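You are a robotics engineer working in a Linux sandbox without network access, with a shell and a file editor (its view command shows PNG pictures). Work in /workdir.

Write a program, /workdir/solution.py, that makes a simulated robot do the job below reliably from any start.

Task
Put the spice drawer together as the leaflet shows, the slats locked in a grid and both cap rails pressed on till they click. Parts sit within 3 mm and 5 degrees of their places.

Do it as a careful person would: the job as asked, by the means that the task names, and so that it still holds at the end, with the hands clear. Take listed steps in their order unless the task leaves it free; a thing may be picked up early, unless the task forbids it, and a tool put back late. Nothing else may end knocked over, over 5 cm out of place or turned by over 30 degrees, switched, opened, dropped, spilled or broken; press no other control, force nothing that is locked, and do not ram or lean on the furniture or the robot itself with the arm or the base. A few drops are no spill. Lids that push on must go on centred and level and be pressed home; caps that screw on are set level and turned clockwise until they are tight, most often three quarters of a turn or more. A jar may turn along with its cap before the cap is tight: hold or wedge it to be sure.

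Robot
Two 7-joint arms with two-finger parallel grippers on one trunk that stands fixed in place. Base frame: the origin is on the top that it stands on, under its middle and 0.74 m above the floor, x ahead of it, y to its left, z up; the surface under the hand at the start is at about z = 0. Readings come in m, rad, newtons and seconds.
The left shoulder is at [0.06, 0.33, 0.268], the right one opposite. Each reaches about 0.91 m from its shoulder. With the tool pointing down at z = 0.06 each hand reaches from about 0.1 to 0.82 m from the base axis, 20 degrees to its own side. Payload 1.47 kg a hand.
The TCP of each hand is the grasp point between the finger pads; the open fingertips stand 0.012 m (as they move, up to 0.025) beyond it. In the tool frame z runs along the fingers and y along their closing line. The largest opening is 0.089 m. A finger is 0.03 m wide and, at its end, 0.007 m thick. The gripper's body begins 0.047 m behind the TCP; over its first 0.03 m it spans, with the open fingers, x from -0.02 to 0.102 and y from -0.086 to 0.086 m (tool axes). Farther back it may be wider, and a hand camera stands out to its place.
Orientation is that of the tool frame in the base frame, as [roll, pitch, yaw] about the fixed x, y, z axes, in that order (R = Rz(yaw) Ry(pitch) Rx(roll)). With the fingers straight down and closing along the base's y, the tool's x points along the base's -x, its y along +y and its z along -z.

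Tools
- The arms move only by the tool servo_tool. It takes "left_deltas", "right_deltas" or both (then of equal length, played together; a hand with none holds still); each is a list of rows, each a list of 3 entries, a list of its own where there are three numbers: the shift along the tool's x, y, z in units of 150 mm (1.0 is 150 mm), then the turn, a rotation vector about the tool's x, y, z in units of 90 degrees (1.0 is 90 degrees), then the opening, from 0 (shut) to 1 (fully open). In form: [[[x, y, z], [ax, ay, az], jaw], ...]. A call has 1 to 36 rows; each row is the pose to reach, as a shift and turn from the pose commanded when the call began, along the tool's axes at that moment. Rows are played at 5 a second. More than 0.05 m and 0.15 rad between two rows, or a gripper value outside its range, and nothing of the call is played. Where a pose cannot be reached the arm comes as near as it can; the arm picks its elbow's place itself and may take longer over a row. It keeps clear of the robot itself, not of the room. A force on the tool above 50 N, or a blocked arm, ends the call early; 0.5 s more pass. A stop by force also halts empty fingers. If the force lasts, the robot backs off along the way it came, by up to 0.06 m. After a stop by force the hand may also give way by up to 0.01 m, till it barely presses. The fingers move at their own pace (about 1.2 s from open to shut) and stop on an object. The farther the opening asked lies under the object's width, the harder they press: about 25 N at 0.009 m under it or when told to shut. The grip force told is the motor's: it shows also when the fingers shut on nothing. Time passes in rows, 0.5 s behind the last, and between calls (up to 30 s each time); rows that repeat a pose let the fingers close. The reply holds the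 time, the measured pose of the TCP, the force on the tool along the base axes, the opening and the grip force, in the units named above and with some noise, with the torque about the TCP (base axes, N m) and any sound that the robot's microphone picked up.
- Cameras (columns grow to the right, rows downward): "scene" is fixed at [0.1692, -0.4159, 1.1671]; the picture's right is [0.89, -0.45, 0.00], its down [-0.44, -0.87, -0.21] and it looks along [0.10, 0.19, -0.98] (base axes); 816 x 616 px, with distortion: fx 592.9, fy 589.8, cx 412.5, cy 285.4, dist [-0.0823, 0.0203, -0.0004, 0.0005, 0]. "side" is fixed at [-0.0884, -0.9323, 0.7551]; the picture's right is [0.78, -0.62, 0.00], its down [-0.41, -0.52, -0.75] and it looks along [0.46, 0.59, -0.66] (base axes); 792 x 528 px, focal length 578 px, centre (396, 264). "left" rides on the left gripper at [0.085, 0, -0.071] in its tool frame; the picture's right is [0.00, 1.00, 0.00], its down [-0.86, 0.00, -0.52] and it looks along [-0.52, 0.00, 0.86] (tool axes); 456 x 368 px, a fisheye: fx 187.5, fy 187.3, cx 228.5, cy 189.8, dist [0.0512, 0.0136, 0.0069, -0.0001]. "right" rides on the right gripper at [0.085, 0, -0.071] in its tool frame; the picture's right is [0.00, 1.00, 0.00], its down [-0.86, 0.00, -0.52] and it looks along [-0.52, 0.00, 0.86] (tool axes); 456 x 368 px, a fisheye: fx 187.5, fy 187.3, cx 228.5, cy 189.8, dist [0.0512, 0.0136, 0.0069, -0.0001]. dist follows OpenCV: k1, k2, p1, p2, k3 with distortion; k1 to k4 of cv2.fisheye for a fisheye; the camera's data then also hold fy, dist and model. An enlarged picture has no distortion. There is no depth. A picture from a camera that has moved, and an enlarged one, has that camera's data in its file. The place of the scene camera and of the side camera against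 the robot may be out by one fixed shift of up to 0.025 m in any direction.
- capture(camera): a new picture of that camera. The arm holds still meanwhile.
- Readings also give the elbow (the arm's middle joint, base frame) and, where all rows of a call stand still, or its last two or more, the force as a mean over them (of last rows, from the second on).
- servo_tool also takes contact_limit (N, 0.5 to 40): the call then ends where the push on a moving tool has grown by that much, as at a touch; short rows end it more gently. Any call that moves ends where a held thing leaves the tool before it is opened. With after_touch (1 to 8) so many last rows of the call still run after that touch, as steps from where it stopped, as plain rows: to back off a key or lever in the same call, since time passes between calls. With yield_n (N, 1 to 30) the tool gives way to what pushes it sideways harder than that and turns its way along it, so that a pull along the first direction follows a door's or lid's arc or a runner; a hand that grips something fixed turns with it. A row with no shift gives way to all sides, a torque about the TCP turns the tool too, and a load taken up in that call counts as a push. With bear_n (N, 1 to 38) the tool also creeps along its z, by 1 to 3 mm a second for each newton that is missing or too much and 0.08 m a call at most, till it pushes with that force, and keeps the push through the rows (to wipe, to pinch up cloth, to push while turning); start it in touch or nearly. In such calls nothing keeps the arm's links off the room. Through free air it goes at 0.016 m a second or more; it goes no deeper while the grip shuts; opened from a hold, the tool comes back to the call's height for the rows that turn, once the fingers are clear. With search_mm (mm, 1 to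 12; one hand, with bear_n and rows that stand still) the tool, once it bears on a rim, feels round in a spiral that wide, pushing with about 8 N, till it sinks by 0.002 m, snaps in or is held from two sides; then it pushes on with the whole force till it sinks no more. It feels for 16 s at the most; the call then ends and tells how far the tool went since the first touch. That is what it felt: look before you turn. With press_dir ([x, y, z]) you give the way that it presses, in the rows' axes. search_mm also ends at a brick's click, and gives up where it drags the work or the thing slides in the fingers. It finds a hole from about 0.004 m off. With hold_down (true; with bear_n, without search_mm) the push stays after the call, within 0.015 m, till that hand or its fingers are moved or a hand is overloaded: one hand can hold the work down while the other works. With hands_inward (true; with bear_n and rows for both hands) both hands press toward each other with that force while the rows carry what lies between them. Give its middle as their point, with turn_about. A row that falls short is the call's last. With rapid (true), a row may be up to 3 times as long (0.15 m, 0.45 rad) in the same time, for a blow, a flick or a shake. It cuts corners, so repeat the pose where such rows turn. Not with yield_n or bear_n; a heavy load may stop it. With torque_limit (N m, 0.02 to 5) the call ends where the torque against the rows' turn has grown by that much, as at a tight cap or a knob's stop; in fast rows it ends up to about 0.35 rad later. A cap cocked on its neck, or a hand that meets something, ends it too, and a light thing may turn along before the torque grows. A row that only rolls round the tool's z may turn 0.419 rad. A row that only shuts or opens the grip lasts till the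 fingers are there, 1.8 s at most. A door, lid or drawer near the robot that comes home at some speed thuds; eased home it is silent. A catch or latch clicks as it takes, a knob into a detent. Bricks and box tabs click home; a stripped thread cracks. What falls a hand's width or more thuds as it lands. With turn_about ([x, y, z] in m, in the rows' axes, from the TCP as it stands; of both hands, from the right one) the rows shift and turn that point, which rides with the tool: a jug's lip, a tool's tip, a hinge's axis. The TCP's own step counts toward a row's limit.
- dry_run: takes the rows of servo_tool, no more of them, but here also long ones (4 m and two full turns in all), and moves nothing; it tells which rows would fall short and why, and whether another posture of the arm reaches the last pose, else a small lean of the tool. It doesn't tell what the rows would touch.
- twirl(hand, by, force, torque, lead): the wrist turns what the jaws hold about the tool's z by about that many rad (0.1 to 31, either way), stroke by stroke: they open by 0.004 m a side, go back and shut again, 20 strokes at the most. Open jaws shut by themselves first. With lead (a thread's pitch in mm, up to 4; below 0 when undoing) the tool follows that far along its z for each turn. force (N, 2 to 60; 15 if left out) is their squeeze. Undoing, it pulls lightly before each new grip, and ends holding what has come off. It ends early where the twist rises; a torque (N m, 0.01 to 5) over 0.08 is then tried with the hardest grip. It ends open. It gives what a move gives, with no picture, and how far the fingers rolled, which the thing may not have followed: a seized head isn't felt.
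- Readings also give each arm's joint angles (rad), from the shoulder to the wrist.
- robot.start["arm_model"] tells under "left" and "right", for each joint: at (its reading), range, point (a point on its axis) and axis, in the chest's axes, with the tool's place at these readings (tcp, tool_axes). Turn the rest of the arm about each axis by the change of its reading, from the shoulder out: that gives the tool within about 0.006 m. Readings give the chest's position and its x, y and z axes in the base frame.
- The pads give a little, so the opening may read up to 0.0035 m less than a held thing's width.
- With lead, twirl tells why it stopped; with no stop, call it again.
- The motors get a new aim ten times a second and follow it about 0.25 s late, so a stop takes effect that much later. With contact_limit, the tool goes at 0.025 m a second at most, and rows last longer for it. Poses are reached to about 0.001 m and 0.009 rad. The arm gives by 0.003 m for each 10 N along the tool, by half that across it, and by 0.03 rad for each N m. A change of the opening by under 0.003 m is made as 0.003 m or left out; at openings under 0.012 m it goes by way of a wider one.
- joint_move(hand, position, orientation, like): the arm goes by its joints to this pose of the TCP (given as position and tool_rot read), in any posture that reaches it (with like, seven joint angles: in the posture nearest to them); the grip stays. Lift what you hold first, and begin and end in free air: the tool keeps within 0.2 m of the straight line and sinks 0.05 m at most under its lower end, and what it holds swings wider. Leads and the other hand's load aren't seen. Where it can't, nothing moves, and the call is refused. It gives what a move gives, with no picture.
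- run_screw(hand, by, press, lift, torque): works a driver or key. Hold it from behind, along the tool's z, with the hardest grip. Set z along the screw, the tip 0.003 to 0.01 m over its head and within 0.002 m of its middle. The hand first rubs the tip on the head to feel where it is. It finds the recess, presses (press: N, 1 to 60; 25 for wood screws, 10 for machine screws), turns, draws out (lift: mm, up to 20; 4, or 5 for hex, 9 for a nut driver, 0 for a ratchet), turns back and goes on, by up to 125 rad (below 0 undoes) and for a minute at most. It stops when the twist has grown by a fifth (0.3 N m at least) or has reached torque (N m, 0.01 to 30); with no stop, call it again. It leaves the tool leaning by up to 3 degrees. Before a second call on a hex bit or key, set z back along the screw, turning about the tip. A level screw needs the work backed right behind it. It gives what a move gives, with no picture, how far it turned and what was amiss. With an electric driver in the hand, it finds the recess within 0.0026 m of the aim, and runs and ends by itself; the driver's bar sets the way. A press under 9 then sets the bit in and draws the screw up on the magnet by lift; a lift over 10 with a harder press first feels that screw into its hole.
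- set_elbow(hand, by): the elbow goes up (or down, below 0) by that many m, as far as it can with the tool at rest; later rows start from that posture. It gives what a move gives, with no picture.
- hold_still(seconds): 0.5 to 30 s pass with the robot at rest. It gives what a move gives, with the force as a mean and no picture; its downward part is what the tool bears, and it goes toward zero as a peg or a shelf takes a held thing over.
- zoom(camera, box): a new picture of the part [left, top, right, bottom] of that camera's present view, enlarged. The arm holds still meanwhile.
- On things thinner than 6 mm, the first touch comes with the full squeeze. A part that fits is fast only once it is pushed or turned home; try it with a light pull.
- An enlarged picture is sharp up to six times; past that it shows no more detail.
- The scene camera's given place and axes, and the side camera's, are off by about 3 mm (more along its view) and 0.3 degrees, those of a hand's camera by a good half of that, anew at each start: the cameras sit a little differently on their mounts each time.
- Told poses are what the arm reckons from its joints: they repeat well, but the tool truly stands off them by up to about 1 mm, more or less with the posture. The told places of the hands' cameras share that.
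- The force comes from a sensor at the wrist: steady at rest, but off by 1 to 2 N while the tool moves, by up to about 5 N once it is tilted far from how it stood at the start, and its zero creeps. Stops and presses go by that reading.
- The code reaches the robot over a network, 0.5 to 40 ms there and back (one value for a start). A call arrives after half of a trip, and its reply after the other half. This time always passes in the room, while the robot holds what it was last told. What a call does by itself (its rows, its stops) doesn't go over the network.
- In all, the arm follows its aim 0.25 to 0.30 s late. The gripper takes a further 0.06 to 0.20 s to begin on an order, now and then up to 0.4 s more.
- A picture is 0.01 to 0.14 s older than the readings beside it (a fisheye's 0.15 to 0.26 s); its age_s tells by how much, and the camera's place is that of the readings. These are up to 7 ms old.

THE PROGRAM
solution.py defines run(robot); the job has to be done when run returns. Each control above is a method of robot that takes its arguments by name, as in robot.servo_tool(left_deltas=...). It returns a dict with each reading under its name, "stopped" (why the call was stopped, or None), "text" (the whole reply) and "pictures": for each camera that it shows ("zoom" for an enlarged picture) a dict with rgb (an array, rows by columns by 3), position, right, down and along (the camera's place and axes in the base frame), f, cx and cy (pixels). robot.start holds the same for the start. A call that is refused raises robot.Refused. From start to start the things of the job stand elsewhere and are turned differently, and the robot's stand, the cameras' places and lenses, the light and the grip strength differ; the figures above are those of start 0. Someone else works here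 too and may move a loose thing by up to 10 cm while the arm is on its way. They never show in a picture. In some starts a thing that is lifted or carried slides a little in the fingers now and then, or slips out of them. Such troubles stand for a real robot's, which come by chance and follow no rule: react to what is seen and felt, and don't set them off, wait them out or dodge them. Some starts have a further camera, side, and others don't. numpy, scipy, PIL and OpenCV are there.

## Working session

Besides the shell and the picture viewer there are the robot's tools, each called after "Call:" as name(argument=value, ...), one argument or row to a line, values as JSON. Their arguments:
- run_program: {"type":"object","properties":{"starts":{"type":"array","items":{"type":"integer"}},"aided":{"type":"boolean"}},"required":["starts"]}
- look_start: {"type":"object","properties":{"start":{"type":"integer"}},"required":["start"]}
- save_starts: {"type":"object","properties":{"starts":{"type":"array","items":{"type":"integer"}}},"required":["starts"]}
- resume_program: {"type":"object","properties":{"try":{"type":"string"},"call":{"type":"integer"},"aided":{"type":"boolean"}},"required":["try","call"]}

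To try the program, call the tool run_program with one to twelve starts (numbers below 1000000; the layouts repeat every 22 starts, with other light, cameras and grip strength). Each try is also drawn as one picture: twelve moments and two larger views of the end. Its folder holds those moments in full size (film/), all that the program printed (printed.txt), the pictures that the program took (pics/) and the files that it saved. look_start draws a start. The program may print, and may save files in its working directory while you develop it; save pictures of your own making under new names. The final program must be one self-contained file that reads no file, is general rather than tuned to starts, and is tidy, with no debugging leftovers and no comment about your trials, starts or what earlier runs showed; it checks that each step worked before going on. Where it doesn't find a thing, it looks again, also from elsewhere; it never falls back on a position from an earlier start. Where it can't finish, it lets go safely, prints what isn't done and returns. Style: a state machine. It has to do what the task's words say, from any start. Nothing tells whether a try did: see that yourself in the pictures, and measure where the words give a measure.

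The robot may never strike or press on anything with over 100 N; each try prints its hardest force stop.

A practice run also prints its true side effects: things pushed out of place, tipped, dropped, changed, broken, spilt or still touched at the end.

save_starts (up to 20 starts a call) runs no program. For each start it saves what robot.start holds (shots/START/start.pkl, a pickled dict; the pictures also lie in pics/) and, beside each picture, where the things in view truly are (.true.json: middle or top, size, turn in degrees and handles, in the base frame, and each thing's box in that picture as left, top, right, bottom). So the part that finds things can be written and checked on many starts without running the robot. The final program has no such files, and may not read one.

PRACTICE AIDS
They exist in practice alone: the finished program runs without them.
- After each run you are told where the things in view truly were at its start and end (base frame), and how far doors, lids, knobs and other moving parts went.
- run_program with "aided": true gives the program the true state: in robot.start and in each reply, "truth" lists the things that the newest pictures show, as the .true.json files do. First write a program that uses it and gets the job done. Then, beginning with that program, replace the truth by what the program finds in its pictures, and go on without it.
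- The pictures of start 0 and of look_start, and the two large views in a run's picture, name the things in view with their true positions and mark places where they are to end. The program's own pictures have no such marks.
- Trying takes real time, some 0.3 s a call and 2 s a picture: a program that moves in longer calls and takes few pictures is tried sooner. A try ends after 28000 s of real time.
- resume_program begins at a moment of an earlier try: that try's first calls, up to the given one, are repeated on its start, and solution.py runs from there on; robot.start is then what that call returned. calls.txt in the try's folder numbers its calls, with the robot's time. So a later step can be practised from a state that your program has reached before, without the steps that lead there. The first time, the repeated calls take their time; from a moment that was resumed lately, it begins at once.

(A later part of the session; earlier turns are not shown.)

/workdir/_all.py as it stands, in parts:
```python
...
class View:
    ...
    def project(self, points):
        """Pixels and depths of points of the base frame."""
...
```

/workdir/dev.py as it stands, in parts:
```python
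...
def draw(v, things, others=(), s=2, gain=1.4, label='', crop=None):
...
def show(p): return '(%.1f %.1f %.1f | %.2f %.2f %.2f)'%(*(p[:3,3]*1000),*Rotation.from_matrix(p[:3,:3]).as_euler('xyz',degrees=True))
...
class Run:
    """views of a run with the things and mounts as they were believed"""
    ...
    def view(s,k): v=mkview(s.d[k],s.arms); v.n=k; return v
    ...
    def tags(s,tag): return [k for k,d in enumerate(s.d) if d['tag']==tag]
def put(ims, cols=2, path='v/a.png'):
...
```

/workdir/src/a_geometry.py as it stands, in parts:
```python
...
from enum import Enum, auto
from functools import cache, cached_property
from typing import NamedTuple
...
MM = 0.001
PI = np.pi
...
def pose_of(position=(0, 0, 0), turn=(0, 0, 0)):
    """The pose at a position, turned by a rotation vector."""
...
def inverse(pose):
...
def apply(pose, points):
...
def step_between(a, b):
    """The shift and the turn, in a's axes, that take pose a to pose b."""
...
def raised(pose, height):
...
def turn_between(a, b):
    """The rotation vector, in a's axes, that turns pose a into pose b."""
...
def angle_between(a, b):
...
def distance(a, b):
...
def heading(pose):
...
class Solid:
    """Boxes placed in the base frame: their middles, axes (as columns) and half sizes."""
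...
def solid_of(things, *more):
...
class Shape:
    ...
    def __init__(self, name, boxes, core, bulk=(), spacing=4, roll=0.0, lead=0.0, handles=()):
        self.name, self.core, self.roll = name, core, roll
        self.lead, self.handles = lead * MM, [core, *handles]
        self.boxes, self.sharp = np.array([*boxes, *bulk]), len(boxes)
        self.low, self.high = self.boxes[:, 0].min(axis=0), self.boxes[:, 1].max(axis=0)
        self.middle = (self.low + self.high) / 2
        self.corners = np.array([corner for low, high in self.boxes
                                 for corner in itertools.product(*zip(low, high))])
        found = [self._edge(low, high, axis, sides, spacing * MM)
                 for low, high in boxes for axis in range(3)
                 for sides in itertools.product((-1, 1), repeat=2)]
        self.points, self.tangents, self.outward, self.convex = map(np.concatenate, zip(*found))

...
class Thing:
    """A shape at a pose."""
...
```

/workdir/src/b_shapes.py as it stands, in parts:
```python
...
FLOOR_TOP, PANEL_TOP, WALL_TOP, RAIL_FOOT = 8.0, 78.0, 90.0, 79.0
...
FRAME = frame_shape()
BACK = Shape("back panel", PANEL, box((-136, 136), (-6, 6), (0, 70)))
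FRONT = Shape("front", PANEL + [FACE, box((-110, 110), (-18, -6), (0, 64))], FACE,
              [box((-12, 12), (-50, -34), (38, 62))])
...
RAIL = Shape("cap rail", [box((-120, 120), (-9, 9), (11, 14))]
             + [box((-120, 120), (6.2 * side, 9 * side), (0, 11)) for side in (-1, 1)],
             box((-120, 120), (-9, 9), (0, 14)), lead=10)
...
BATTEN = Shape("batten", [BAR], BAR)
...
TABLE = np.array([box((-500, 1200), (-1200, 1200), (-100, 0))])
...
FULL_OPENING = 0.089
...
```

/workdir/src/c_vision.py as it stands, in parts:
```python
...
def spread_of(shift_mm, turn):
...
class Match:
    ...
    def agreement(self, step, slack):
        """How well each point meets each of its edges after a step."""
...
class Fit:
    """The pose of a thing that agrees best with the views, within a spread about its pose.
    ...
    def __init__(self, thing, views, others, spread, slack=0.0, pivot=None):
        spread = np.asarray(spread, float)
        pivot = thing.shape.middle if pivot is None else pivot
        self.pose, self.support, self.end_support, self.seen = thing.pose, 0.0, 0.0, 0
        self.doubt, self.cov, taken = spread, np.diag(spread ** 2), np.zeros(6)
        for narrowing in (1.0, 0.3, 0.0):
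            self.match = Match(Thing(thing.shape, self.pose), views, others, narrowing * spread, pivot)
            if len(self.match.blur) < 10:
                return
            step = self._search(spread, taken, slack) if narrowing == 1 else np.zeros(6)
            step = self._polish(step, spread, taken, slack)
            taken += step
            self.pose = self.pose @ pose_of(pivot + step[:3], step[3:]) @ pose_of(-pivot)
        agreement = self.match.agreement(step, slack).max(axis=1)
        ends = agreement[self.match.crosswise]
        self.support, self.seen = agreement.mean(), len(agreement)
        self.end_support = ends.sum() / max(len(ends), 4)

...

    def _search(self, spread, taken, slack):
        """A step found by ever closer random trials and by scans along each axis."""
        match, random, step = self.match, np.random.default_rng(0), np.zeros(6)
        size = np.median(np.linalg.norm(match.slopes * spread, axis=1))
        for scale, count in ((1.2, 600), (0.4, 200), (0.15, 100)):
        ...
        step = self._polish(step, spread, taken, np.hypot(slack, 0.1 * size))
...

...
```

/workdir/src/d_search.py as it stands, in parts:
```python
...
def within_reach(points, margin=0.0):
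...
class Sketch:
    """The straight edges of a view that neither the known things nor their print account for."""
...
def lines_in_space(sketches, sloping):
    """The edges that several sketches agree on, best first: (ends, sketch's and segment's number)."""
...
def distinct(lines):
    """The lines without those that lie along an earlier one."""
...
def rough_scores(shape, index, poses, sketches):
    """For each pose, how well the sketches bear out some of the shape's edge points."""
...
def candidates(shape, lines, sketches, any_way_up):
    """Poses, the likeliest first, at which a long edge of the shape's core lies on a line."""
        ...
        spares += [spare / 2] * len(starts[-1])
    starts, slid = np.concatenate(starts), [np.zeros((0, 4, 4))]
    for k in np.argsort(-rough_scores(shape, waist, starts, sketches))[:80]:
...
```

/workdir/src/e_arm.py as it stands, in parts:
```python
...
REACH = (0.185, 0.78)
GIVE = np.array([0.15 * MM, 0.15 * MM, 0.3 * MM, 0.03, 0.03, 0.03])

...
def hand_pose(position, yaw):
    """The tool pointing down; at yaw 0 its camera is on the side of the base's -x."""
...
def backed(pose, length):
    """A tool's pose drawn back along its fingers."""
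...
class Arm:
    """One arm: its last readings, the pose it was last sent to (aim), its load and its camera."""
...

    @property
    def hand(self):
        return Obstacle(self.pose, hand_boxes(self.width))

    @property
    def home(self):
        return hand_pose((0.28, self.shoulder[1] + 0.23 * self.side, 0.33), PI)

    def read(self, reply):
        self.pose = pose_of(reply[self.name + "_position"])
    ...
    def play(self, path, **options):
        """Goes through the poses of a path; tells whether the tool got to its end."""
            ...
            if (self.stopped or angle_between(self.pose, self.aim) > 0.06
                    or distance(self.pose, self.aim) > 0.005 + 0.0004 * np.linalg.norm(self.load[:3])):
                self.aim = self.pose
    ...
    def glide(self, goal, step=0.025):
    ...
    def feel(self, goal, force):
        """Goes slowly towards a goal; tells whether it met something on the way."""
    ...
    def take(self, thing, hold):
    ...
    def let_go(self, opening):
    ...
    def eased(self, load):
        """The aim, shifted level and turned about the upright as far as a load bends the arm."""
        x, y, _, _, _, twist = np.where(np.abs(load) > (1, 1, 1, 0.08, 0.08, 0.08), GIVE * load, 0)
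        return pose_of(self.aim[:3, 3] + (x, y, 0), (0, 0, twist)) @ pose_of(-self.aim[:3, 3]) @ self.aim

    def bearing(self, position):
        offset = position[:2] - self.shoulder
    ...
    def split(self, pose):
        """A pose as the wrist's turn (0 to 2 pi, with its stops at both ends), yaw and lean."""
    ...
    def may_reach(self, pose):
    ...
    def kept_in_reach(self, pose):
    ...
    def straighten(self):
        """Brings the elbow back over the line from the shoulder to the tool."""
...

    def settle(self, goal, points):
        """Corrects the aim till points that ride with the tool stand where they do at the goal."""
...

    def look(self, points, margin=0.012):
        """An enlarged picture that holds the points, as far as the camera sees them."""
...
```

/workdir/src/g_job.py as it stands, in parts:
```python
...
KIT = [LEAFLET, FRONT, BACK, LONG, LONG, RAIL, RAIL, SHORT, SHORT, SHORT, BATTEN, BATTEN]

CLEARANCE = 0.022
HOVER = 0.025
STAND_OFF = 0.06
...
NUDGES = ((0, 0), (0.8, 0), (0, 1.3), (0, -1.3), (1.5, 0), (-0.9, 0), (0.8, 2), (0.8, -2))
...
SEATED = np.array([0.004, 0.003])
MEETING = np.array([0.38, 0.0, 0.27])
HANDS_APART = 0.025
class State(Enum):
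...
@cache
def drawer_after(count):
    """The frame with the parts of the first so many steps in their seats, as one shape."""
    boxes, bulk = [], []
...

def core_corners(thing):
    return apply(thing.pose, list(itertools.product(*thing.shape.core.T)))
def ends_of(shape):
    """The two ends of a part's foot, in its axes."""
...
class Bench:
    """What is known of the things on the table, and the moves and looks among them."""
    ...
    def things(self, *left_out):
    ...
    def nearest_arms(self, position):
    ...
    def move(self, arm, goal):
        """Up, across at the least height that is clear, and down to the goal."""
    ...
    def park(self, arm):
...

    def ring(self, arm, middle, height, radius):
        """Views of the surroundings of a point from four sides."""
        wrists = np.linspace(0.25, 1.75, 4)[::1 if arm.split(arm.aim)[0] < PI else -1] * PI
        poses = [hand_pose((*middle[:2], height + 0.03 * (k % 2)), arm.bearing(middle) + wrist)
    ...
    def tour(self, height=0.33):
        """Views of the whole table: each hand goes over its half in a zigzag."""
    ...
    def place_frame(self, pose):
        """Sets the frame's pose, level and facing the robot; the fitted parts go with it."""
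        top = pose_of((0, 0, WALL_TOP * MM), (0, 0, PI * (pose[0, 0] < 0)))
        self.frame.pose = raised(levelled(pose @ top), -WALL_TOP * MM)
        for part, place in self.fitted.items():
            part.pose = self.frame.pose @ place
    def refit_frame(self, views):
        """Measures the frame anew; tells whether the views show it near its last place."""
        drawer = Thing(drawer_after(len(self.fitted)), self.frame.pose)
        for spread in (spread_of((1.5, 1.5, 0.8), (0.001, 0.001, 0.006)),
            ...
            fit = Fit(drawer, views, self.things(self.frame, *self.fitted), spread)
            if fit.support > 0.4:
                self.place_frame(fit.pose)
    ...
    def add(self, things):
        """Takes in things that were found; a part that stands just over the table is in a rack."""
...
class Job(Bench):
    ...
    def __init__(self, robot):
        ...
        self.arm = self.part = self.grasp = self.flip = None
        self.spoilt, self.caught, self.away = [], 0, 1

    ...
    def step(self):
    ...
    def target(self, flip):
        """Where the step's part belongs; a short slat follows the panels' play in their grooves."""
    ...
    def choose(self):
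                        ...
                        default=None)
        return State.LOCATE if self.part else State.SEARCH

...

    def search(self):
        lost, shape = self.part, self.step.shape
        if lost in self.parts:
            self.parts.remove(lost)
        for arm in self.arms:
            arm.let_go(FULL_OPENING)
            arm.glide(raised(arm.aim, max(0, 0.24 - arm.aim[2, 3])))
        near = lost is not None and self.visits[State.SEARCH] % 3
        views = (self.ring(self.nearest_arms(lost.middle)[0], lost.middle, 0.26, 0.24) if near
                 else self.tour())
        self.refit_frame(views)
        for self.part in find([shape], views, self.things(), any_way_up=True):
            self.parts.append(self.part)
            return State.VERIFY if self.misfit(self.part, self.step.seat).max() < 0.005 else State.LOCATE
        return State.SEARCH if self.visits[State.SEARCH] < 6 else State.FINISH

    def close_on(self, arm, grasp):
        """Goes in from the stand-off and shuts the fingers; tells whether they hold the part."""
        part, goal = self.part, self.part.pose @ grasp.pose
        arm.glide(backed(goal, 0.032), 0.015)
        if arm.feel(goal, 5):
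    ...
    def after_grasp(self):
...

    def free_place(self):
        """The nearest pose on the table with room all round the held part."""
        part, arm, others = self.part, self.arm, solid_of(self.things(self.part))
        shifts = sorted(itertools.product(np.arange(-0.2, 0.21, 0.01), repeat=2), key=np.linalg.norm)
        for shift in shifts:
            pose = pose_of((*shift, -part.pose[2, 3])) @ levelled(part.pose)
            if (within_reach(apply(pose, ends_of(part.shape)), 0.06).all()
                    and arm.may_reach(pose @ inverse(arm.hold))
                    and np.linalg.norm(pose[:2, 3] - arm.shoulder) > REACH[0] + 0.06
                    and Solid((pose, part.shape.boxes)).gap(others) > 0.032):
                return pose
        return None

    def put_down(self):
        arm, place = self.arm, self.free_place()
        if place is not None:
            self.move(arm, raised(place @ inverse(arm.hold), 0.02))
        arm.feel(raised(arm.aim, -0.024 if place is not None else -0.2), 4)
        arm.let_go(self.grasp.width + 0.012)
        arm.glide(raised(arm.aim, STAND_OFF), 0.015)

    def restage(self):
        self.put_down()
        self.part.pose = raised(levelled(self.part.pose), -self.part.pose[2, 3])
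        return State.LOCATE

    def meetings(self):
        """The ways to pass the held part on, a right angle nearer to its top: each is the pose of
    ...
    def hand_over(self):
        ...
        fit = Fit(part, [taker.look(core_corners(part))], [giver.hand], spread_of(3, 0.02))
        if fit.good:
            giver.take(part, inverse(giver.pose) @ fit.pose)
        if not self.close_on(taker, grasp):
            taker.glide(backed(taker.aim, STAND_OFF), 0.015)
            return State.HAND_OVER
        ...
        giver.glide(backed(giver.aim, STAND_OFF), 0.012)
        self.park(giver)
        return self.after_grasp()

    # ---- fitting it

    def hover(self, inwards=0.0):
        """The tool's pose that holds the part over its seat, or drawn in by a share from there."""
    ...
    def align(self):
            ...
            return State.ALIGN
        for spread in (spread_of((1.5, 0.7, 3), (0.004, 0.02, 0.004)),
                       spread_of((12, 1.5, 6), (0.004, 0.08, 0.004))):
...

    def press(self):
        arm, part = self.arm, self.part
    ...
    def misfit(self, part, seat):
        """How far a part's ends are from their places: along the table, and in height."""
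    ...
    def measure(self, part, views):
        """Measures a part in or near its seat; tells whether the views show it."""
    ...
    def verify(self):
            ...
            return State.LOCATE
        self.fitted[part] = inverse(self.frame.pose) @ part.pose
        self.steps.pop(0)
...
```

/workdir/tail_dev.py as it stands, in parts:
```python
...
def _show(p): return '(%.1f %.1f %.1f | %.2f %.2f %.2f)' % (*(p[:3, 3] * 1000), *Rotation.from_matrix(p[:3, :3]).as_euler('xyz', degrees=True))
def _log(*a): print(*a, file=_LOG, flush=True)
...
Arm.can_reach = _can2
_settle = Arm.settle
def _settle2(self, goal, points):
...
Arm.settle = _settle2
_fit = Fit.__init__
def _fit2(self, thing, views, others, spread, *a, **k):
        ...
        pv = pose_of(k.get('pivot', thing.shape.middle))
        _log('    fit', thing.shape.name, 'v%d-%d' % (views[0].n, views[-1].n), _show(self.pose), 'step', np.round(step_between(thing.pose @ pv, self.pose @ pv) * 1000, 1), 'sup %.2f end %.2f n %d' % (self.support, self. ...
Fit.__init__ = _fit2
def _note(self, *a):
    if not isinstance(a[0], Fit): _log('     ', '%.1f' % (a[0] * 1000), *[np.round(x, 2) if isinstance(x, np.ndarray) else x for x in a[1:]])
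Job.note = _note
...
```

Call:
resume_program(
  try="015_start15",
  call=141,
)

```text
start 15: the program ran to its end; ended at 301 s after 2 calls; force stops 0; side effects: wd back is still touched; picture: runs/016_start15/film.png
truly, at the start (base frame, m): drawer back panel middle [0.33, 0.025, 0.04], turned -180.0 degrees; spice drawer front middle [0.33, -0.499, 0.055], turned 0.0 degrees; short divider slat middle [0.33, 0.078, 0.032], turned 0.0 degrees; short divider slat middle [0.33, 0.126, 0.032], turned 0.0 degrees; short divider slat middle [0.33, 0.174, 0.032], turned 0.0 degrees; long divider slat middle [0.33, -0.385, 0.032], turned 0.0 degrees; long divider slat middle [0.33, -0.433, 0.032], turned 0.0 degrees; cap rail middle [0.281, 0.296, 0.007], turned -101.0 degrees; cap rail middle [0.354, -0.646, 0.007], turned 116.0 degrees; drawer leaflet middle [0.614, -0.166, 0.133], turned -89.0 degrees; drawer frame middle [0.315, -0.18, 0.046], turned -90.0 degrees
truly, at the end (base frame, m): drawer back panel middle [0.38, 0.011, 0.254], turned 179.0 degrees; spice drawer front middle [0.33, -0.499, 0.055], turned 0.0 degrees; short divider slat middle [0.33, 0.078, 0.032], turned 0.0 degrees; short divider slat middle [0.33, 0.126, 0.032], turned 0.0 degrees; short divider slat middle [0.33, 0.174, 0.032], turned 0.0 degrees; long divider slat middle [0.33, -0.385, 0.032], turned 0.0 degrees; long divider slat middle [0.33, -0.433, 0.032], turned 0.0 degrees; cap rail middle [0.281, 0.296, 0.007], turned -101.0 degrees; cap rail middle [0.354, -0.646, 0.007], turned 116.0 degrees; drawer leaflet middle [0.614, -0.166, 0.133], turned -89.0 degrees; drawer frame middle [0.316, -0.18, 0.046], turned -90.0 degrees
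[ 1.76 -0.36 -1.22  2.3   0.57  0.65 -3.06] [-135.10344809    0.51566202  178.9920152 ] [0.4514 0.0133 0.2586]
1 every row is in reach
7 left hand would fall short: row 7 (row 7: joint 2, 7 at its end (1 is at the shoulder); short by 0.004 m and 1.553 rad; another posture of the arm reaches the last pose)
```

```bash
cd /workdir; cat > ed.py <<'E'
def sub(path, a, b):
    s=open(path).read(); assert s.count(a)==1, (path,a,s.count(a)); open(path,'w').write(s.replace(a,b))
def between(path, a, b, new):
    s=open(path).read(); i=s.index(a); j=s.index(b,i) if b else len(s); open(path,'w').write(s[:i]+new+s[j:])
G='src/g_job.py'; A='src/e_arm.py'; D='src/d_search.py'; V='src/c_vision.py'; GEO='src/a_geometry.py'; SH='src/b_shapes.py'; GR='src/f_grasps.py'
E
python - <<'E'
from ed import *
sub(GEO,"        self.boxes, self.sharp = np.array([*boxes, *bulk]), len(boxes)\n","        self.boxes = np.array([*boxes, *bulk])\n")
sub(GEO,"from functools import cache, cached_property","from functools import cached_property")
between(G,"@cache\ndef drawer_after","def core_corners","")
between(G,"        drawer = Thing(drawer_after","            if fit.support > 0.4:",'''        for spread in (spread_of((1.5, 1.5, 0.02), (1e-4, 1e-4, 0.006)),
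                       spread_of((8, 8, 0.02), (1e-4, 1e-4, 0.04))):
            fit = Fit(self.frame, views, self.things(self.frame), spread)
''')
sub(G,"            if fit.support > 0.4:","            if fit.support > 0.45:")
between(G,"        top = pose_of((0, 0, WALL_TOP","        for part, place in self.fitted.items()",'''        self.frame.pose = pose_of((*pose[:2, 3], 0), (0, 0, heading(pose) + PI * (pose[0, 0] < 0)))
''')
sub(G,"Sets the frame's pose, level and facing the robot; the fitted parts go with it.","Sets the frame on the table, facing the robot; the fitted parts go with it.")
# vision
sub(V,"        self.support, self.seen = agreement.mean(), len(agreement)\n","        self.support, self.seen = agreement.mean(), len(agreement)\n")
sub(V,'''    def _search(self, spread, taken, slack):''','''    @property
    def sure(self):
        return self.support > 0.57 and self.end_support > 0.48

    @property
    def evidence(self):
        return self.seen * (self.support - 0.35)

    def _search(self, spread, taken, slack):''')
between(D,"    starts, slid = np.concatenate(starts)",None,'''    starts = np.concatenate(starts)
    slid = [best_slide(shape, starts[k], spares[k], sketches)
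            for k in np.argsort(-rough_scores(shape, waist, starts, sketches))[:80]]
    return [pose for _, pose in sorted(slid, key=lambda entry: -entry[0]) if within_reach(pose[:3, 3])]


def best_slide(shape, pose, span, sketches):
    """The best rough score of a pose as it is slid lengthwise, and that pose."""
    slides = np.linspace(-span, span, 1 + int(span / 0.002))
    poses = pose + slides[:, None, None] * np.outer(pose[:, 0], (0, 0, 0, 1))
    scores = rough_scores(shape, np.random.default_rng(0).permutation(len(shape.points))[:120],
                          poses, sketches)
    return scores.max(), poses[scores.argmax()]


def believable(fit, shape, known):
    """Whether the views bear a thing out, and it neither floats nor sticks in another."""
    gap = Solid((fit.pose, shape.boxes)).gap(solid_of(known, (np.eye(4), TABLE)))
    return fit.good and fit.seen > 60 and -0.004 < gap < (0.005 if shape in (RAIL, BATTEN) else 0.012)


def best_fit(shape, poses, sketches, known, spread):
    """The most believable fit of a shape that starts from one of the poses, or None."""
    views, tried, fits = [sketch.view for sketch in sketches], [], []
    for pose in poses:
        if any((np.abs(step_between(old, pose)) < (0.02, 0.004, 0.004, 0.1, 0.04, 0.04)).all()
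               for old in tried):
            continue
        tried.append(pose)
        fit = Fit(Thing(shape, pose), views, known, spread)
        if fit.support > 0.33 and not fit.sure:
            slid = best_slide(shape, fit.pose, shape.high[0], sketches)[1]
            fit = max(fit, Fit(Thing(shape, slid), views, known, spread), key=lambda fit: fit.evidence)
        if believable(fit, shape, known):
            fits.append(fit)
        if len(tried) == 12 or (fits and fits[-1].sure):
            break
    return max(fits, key=lambda fit: (fit.sure, fit.evidence), default=None)


def find(shapes, views, known, any_way_up=False, hints=()):
    """Those of the shapes that the views show beside the known things, the plainest first.

    hints are poses to be tried before any other.
    """
    sketches, wanted, found = [Sketch(view, known) for view in views], list(shapes), []
    lines = lines_in_space(sketches, any_way_up)
    spread = spread_of(2.5, (0.05, 0.02, 0.01) if any_way_up else (0.015, 0.01, 0.01))
    for doubtful in (False, True):
        for shape in list(wanted):
            free = distinct([ends for ends, number, k in lines if sketches[number].free[k]][:600])
            poses = [*hints, *candidates(shape, free, sketches, any_way_up)]
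            fit = best_fit(shape, poses, sketches, known + found, spread)
            if fit and (fit.sure or doubtful or len(shapes) == 1):
                wanted.remove(shape)
                found.append(Thing(shape, fit.pose))
                sketches = [Sketch(view, known + found) for view in views]
            elif len(shapes) == 1:
                return []
    return found


def right_way_round(thing, views, known, before):
    """Of the poses in which a part has the same outline, the one that the views bear out best.

    Where they cannot tell, it is the one that is turned least from the pose before.
    """
    shape, middle = thing.shape, pose_of(thing.shape.core.mean(axis=0))
    turns = [pose_of(turn=(roll, 0, 0)) @ flip for roll in np.arange(0, 2 * PI, PI / (1 + (shape is RAIL)))
             for flip in [np.eye(4)] + [pose_of(turn=(0, 0, PI))] * (shape in (BACK, FRONT))]
    fits = [Fit(Thing(shape, thing.pose @ middle @ turn @ inverse(middle)), views, known,
                spread_of(1.5, (0.04, 0.006, 0.006))) for turn in turns]
    return max(fits, key=lambda fit: fit.evidence * (1 - 0.02 * angle_between(before, fit.pose))).pose
''')
# arm
sub(A,"GIVE = np.array([0.15 * MM, 0.15 * MM, 0.3 * MM, 0.03, 0.03, 0.03])","GIVE, TWIST_GIVE = 0.3 * MM, 0.03")
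between(A,"        x, y, _, _, _, twist","    def bearing",'''        shift = GIVE * np.where(np.abs(load[:2]) > 1, np.clip(load[:2], -6, 6), 0)
        return self.shifted(shift, TWIST_GIVE * load[5] * (abs(load[5]) > 0.08))

    def steered(self, goal, points):
        """The aim, corrected so that points that ride with the tool come to stand over their goals."""
        miss = (apply(goal, points) - apply(self.pose, points)).mean(axis=0)
        return self.shifted(0.7 * miss[:2], 0.5 * (self.pose[:3, :3] @ turn_between(self.pose, goal))[2])

    def shifted(self, shift, twist):
        return pose_of(self.aim[:3, 3] + (*shift, 0), (0, 0, twist)) @ pose_of(-self.aim[:3, 3]) @ self.aim

''')
between(A,"    def settle(self","    def look(","")
sub(A,"> 0.005 + 0.0004","> 0.008 + 0.0004")
# job
sub(G,"CLEARANCE = 0.022\nHOVER = 0.025","CLEARANCE = 0.028\nHOVER = 0.03")
sub(G,"MEETING = np.array([0.38, 0.0, 0.27])","MEETING = np.array([0.34, 0.0, 0.27])")
sub(G,'''    def ring(self, arm, middle, height, radius):
        """Views of the surroundings of a point from four sides."""
        wrists = np.linspace(0.25, 1.75, 4)''','''    def ring(self, arm, middle, height, radius, count=4):
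        """Views of the surroundings of a point from all sides."""
        wrists = np.linspace(0.25, 1.75, count)''')
between(G,"    def search(self):","    def close_on",'''    def search(self):
        lost, shape, tries = self.part, self.step.shape, self.visits[State.SEARCH]
        if lost in self.parts:
            self.parts.remove(lost)
        for arm in self.arms:
            arm.let_go(FULL_OPENING)
            arm.glide(raised(arm.aim, max(0, 0.24 - arm.aim[2, 3])))
        if lost and tries % 3:
            views = self.ring(self.nearest_arms(lost.middle)[0], lost.middle, 0.22 + 0.03 * (tries % 3), 0.22, 7)
        else:
            views = self.tour()
        self.refit_frame(views)
        seat = self.target(np.eye(4))
        for self.part in find([shape], views, self.things(), True, [seat] + self.source):
            self.part.pose = right_way_round(self.part, views, self.things(), lost.pose if lost else seat)
            self.parts.append(self.part)
            return State.VERIFY if self.misfit(self.part, self.step.seat).max() < 0.005 else State.LOCATE
        return State.SEARCH if tries < 6 else State.FINISH

''')
sub(G,"        self.spoilt, self.caught, self.away = [], 0, 1","        self.source, self.spoilt, self.caught, self.away = [], [], 0, 1")
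sub(G,"        return State.LOCATE if self.part else State.SEARCH","        self.source = [self.part.pose] if self.part else []\n        return State.LOCATE if self.part else State.SEARCH")
between(G,"    def free_place(self):","    def meetings",'''    def free_place(self):
        """The tool's nearest pose that sets the held part on the table with room all round it."""
        arm, others = self.arm, solid_of(self.things(self.part))
        shape, upright = self.part.shape, hand_pose((*arm.aim[:2, 3], 0), arm.split(arm.aim)[1])
        depth = apply(upright @ arm.hold, shape.corners)[:, 2].min()
        for shift in sorted(itertools.product(np.arange(-0.4, 0.41, 0.01), repeat=2), key=np.linalg.norm):
            tool = pose_of((*shift, -depth)) @ upright
            if (within_reach(apply(tool @ arm.hold, ends_of(shape)), 0.06).all() and arm.may_reach(tool)
                    and distance(tool, arm.kept_in_reach(tool)) < MM
                    and Solid((tool @ arm.hold, shape.boxes)).gap(others) > 0.032):
                return tool
        return None

    def put_down(self):
        arm, place = self.arm, self.free_place()
        if place is not None:
            self.move(arm, raised(place, 0.025))
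        arm.feel(raised(arm.aim, -0.3), 4)
        arm.let_go(min(self.grasp.width + 0.012, FULL_OPENING))
        arm.glide(raised(arm.aim, STAND_OFF), 0.015)

    def restage(self):
        self.put_down()
        return State.LOCATE

''')
sub(G,'''        self.park(giver)
        return self.after_grasp()''','''        self.park(giver)
        self.move(taker, hand_pose(taker.aim[:3, 3], taker.split(taker.aim)[1]))
        taker.straighten()
        return self.after_grasp()''')
between(G,"        for spread in (spread_of((1.5, 0.7, 3)","    def press(self):",'''        for spread in (spread_of((0.7 + self.caught, 0.7, 4), (0.004, 0.015, 0.004)),
                       spread_of((12, 1.5, 8), (0.004, 0.08, 0.004))):
            fit = Fit(part, views[:1], self.things(part), spread, pivot=inverse(arm.hold)[:3, 3])
            if fit.support > 0.55 and (fit.good or not self.caught):
                arm.take(part, inverse(arm.pose) @ fit.pose)
                break
        near = distance(hover, self.hover(0.2)) < 0.01 and angle_between(hover, self.hover()) < 0.04
        return State.INSERT if near or self.visits[State.ALIGN] % 3 == 0 else State.ALIGN

    def note(self, *anything):
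        pass

    def lower(self):
        """Lowers the part towards its seat, steering it through the air and then giving way to
        the grooves. Tells how high over the seat it came to rest, and the load that stopped it."""
        arm, part, entrance = self.arm, self.part, self.step.entrance
        along, across = NUDGES[self.caught % len(NUDGES)]
        goal = self.target(self.flip) @ pose_of((self.away * along * MM, across * MM, 0)) @ inverse(arm.hold)
        ends, stalls = apply(arm.hold, ends_of(part.shape)), 0
        arm.glide(raised(goal, entrance + HOVER), 0.01)
        rest, load, height = arm.load, np.zeros(6), entrance + HOVER
        while height > -0.008 and stalls < 3:
            aside = np.linalg.norm(load[:2]) > 2.5
            drop = 0.002 if aside else 0.007 if height > entrance - 0.012 else 0.01
            aim = arm.steered(goal, ends) if height > entrance + 0.002 else arm.eased(load)
            met = arm.feel(raised(aim, -drop), 8 + 3 * stalls)
            load, height = arm.load - rest, arm.pose[2, 3] - goal[2, 3]
            self.note(height, load, met, (apply(arm.pose, ends) - apply(goal, ends))[:, :2].ravel() * 1000)
            borne = met or load[2] > 3 or abs(load[3:] @ part.pose[:3, 1]) > 0.25
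            if borne and not 0.005 < height < entrance - 0.0045:
                break
            stalls += met or load[2] > 8
        return height, load

    def insert(self):
        arm, part = self.arm, self.part
        height, load = self.lower()
        if height > min(0.012, self.step.entrance - 0.0045):
            tipping = load[3:] @ part.pose[:3, 1]
            self.caught += 1
            self.away = np.sign(tipping) if abs(tipping) > 0.1 else self.away
            return State.ALIGN
        arm.glide(raised(arm.eased(load), GIVE * max(0, load[2])))
        arm.let_go(self.grasp.width + 0.014)
        arm.glide(backed(arm.aim, 0.04), 0.012)
        part.pose = self.target(self.flip)
        return State.PRESS if part.shape is RAIL else State.VERIFY

''')
sub(G,'''        if fit.good:
            part.pose = fit.pose
        return fit.good
''','''        if fit.support > 0.5:
            part.pose = fit.pose
        return fit.support > 0.5
''')
between(G,"        self.refit_frame(views)\n        if not self.measure","        self.fitted[part] =",'''        if part.shape is not RAIL:
            self.refit_frame(views)
        if not self.measure(part, views) and not self.clicked:
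            return State.SEARCH
        aside, high = self.misfit(part, self.step.seat) > SEATED
        self.note(0, self.misfit(part, self.step.seat) * 1000)
        if not self.clicked:
            if (high or part.shape is RAIL) and not aside and self.visits[State.PRESS] < 2:
                return State.PRESS
            if aside or high:
                return State.LOCATE
''')
# dev hooks
T='tail_dev.py'
between(T,"_settle = Arm.settle","_fit = Fit","")
sub(T,"'sup %.2f end %.2f n %d' % (self.support, self.end_support, self.seen)","'sup %.2f end %.2f n %d ev %.0f' % (self.support, self.end_support, self.seen, self.evidence)")
sub(T,"np.round(x, 2) if","np.round(x, 1 if len(x) == 4 else 2) if")
E
cat > tail_drop.py <<'E'


# ================= forced drops (development only)
_move = Bench.move
_DROPPED = set()
def _move2(self, arm, goal):
    if not (_CTX['state'] == 'align' and arm.held and self.step.name not in _DROPPED and self.step.shape in DROP_SHAPES):
        return _move(self, arm, goal)
    _DROPPED.add(self.step.name)
    rng = _CTX.setdefault('rng', np.random.default_rng(SEED + int(arm.robot.start['pictures']['left']['rgb'].sum())))
    def go(path):
        del arm.go
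        cut = int(rng.integers(1, len(path) + 1))
        arm.go(path[:cut]); _log('    FORCED DROP', cut, len(path), _show(arm.held.pose))
        arm.held, arm.opening = None, arm.width + 0.012
        arm.play(path[cut:cut + 3] + [path[min(cut + 2, len(path) - 1)]] * 4)
        raise Dropped
    arm.go = go
    _move(self, arm, goal)
Bench.move = _move2
E
echo "SEED, DROP_SHAPES = 1, (BACK, SHORT, LONG, RAIL)" > /tmp/cfg.py
./build.sh tail_dev.py tail_drop.py /tmp/cfg.py; python -c "import ast;ast.parse(open('solution.py').read())"
cat > t11.py <<'E'
from dev import *
for name in sys.argv[1:]:
    r=Run('runs/'+name); vs=[r.view(k) for k in range(14)]; F=[t for t in r.things(r.tags('locate')[0]) if t.shape is FRAME]
    t0=time.time(); f=find(KIT,vs,F); print(name,len(f),'%.0f s'%(time.time()-t0),[(t.shape.name[:5],*np.round(t.pose[:3,3]*1000).astype(int).tolist()) for t in f])
E
python t11.py 015_start5 014_start1 014_start8 015_start15
```

```text
015_start5 12 18 s [('leafl', 497, -207, 5), ('front', 331, -476, 5), ('back ', 330, 25, 6), ('long ', 331, -385, 6), ('long ', 331, -433, 6), ('cap r', 330, 277, -1), ('cap r', 312, -654, -2), ('short', 330, 77, 6), ('short', 330, 173, 6), ('short', 330, 126, 6), ('batte', 330, 229, 0), ('batte', 331, -591, 1)]
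014_start1 11 31 s [('leafl', 484, -139, 5), ('front', 330, -475, 4), ('back ', 330, 27, 4), ('long ', 331, -383, 6), ('long ', 331, -432, 5), ('cap r', 320, 262, -2), ('short', 330, 80, 4), ('short', 330, 177, 4), ('short', 330, 129, 3), ('batte', 330, -589, 0), ('batte', 337, -656, 5)]
014_start8 12 25 s [('leafl', 490, -129, 4), ('front', 330, -477, 4), ('back ', 330, 26, 6), ('long ', 330, -385, 4), ('long ', 330, -433, 4), ('cap r', 350, 315, -1), ('cap r', 337, -669, -3), ('short', 330, 174, 5), ('short', 330, 78, 4), ('batte', 329, 230, 1), ('batte', 330, -591, 0), ('short', 330, 126, 5)]
015_start15 12 31 s [('leafl', 519, -168, 4), ('front', 331, -478, 5), ('back ', 331, 25, 5), ('long ', 331, -385, 5), ('long ', 331, -434, 5), ('cap r', 281, 295, -1), ('cap r', 354, -649, -3), ('short', 331, 78, 4), ('batte', 330, 230, 1), ('batte', 330, -591, 0), ('short', 331, 174, 4), ('short', 330, 126, 5)]
```

```bash
cd /workdir; cat > t12.py <<'E'
from dev import *
r=Run('runs/014_start1'); vs=[r.view(k) for k in range(14)]
T=r.things(r.tags('locate')[0]); rail=Thing(RAIL,upright(0.361,-0.668,0,11.3)); others=[t for t in T if not(t.shape is RAIL and t.pose[1,3]<0)]
f=Fit(rail,vs,others,spread_of(2.5,(0.015,0.01,0.01))); print(show(f.pose),f.support,f.end_support,f.seen)
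ims=[]
for k in (7,8,9,10):
    c=vs[k].project(rail.middle)[0].astype(int); x0,y0=np.clip(c-(110,110),0,456-220)
    ims.append(draw(vs[k],[rail],others,s=3,crop=(x0,y0,x0+220,y0+220)))
put(ims)
import builtins
_f=Fit.__init__
def f2(self,thing,*a,**k):
    _f(self,thing,*a,**k); print('  ',show(thing.pose),'->',show(self.pose),'%.2f %.2f %d'%(self.support,self.end_support,self.seen))
Fit.__init__=f2
print([show(t.pose) for t in find([RAIL],vs,others)])
E
python t12.py
```

```text
(361.7 -667.9 -4.8 | -0.65 0.03 11.20) 0.7348538386089691 0.6123353966641618 1268
   (358.4 -653.9 10.0 | 0.00 0.00 11.10) -> (360.3 -659.2 3.1 | -0.33 -0.12 11.04) 0.55 0.59 1278
   (356.4 -660.0 3.1 | -0.33 -0.12 11.04) -> (361.5 -667.6 -4.4 | -0.75 0.00 11.19) 0.73 0.61 1272
   (357.2 -669.0 -5.0 | 0.00 0.00 11.60) -> (361.4 -668.1 -5.1 | -0.70 -0.01 11.26) 0.73 0.60 1268
   (361.4 -653.6 9.0 | 0.00 0.00 8.74) -> (360.3 -658.7 3.4 | -0.18 0.45 10.20) 0.54 0.56 1278
   (360.3 -658.7 3.4 | -0.18 0.45 10.20) -> (361.7 -667.5 -4.4 | -0.61 0.37 10.92) 0.73 0.61 1271
   (359.5 -668.1 -5.0 | 0.00 0.00 -167.07) -> (361.7 -668.0 -5.0 | 0.68 0.27 -168.50) 0.73 0.60 1268
   (361.5 -659.5 0.0 | 0.00 0.00 7.79) -> (361.7 -667.6 -4.6 | -0.46 0.68 10.55) 0.73 0.60 1268
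   (367.6 -652.1 10.0 | 0.00 0.00 -168.90) -> (361.0 -659.1 3.1 | 0.35 0.14 -168.97) 0.55 0.57 1278
   (368.8 -657.5 3.2 | 0.35 0.14 -168.97) -> (371.7 -665.6 -4.5 | 0.69 -0.03 -168.82) 0.70 0.35 1254
   (370.2 -665.0 -5.0 | 0.00 0.00 -169.38) -> (362.3 -667.8 -5.0 | 0.64 -0.16 -168.93) 0.74 0.60 1267
   (356.2 -672.7 -5.0 | 0.00 0.00 8.74) -> (361.3 -668.2 -5.2 | -0.77 0.53 10.74) 0.73 0.59 1267
   (360.9 -670.2 0.0 | 0.00 0.00 10.85) -> (361.7 -667.9 -4.9 | -0.69 0.12 11.12) 0.73 0.61 1268
   (357.2 -669.0 9.0 | 0.00 0.00 11.60) -> (361.5 -667.6 -4.4 | -0.60 -0.06 11.27) 0.73 0.61 1272
   (357.4 -649.1 9.0 | 0.00 0.00 10.62) -> (360.2 -658.8 3.4 | -0.44 0.00 10.85) 0.55 0.58 1278
   (356.3 -659.6 3.4 | -0.44 0.00 10.85) -> (361.5 -667.7 -4.4 | -0.84 0.09 11.13) 0.73 0.61 1270
   (365.1 -651.8 7.0 | 0.00 0.00 -171.26) -> (360.6 -658.6 3.4 | 0.16 -0.44 -169.77) 0.54 0.55 1277
   (372.4 -656.5 3.3 | 0.16 -0.44 -169.77) -> (372.1 -665.5 -4.5 | 0.51 -0.39 -169.09) 0.70 0.34 1255
[]
```

View /workdir/v/a.png

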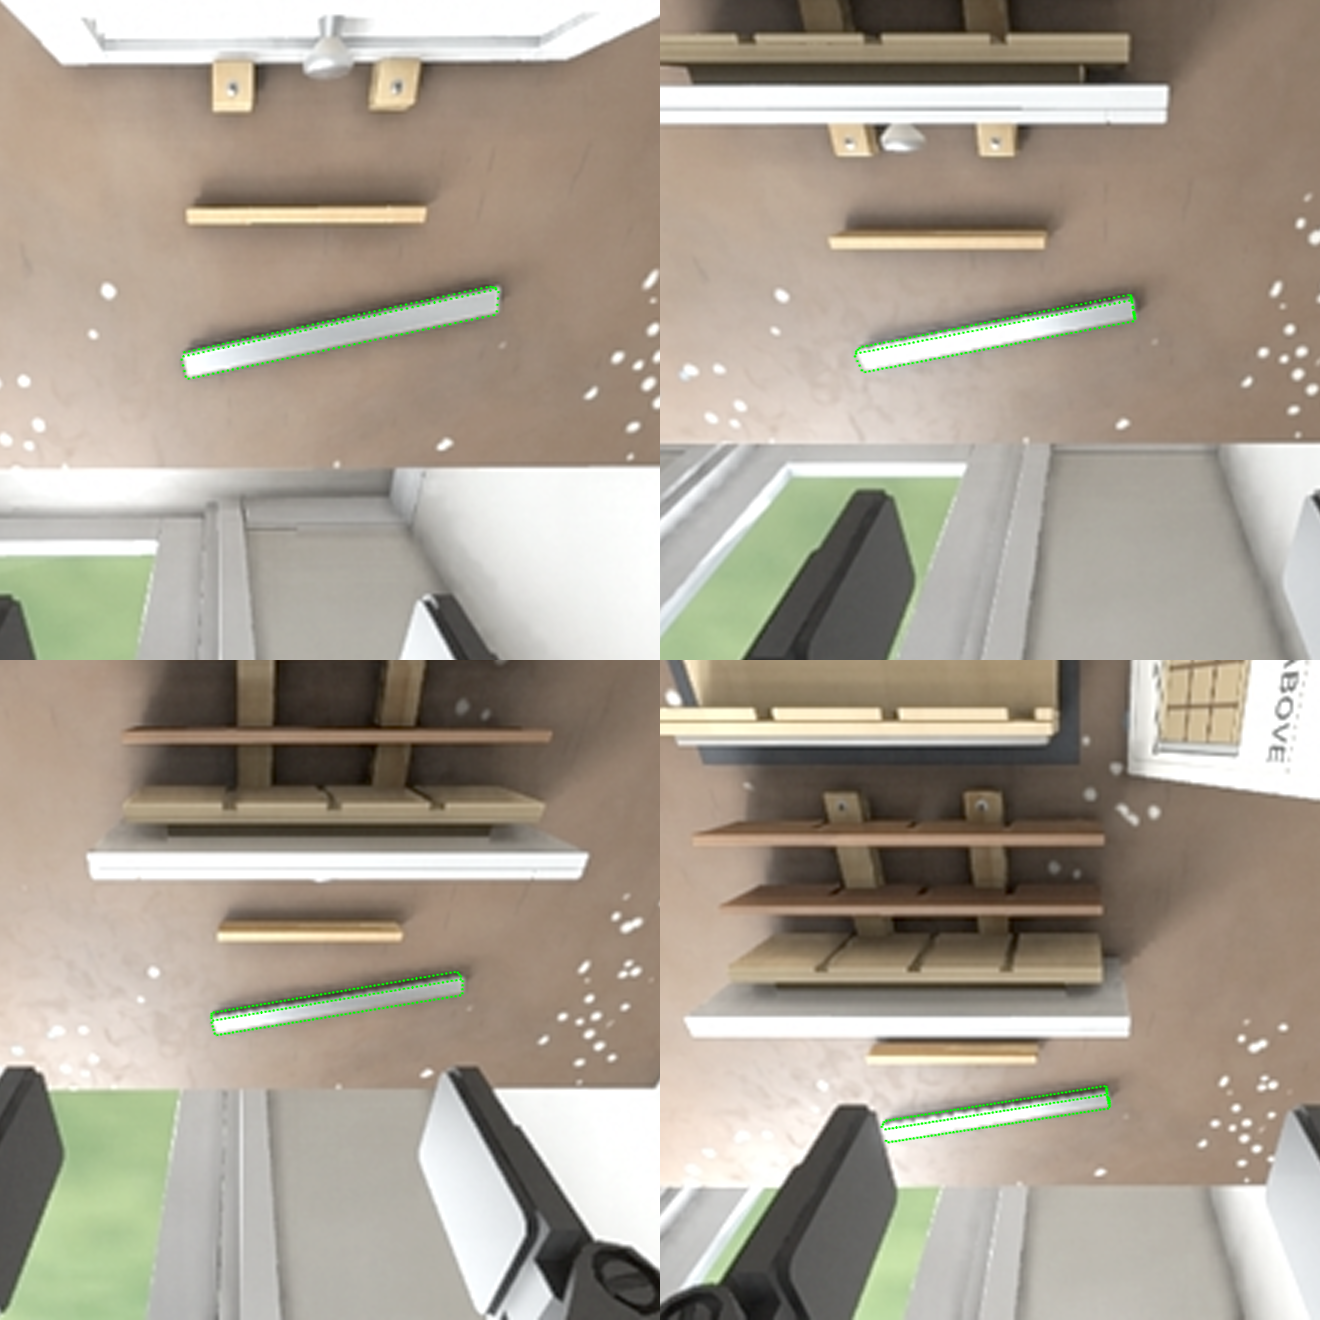

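```bash
cd /workdir && wc -l src/*.py && cat build.sh ed.py
```

```text
  198 src/a_geometry.py
   97 src/b_shapes.py
  227 src/c_vision.py
  197 src/d_search.py
  192 src/e_arm.py
   39 src/f_grasps.py
  575 src/g_job.py
 1525 total
#!/bin/bash
# build.sh [extra files]: concatenates the sources into solution.py
cd /workdir
cat src/*.py "$@" > solution.py
def sub(path, a, b):
    s=open(path).read(); assert s.count(a)==1, (path,a,s.count(a)); open(path,'w').write(s.replace(a,b))
def between(path, a, b, new):
    s=open(path).read(); i=s.index(a); j=s.index(b,i) if b else len(s); open(path,'w').write(s[:i]+new+s[j:])
G='src/g_job.py'; A='src/e_arm.py'; D='src/d_search.py'; V='src/c_vision.py'; GEO='src/a_geometry.py'; SH='src/b_shapes.py'; GR='src/f_grasps.py'
```

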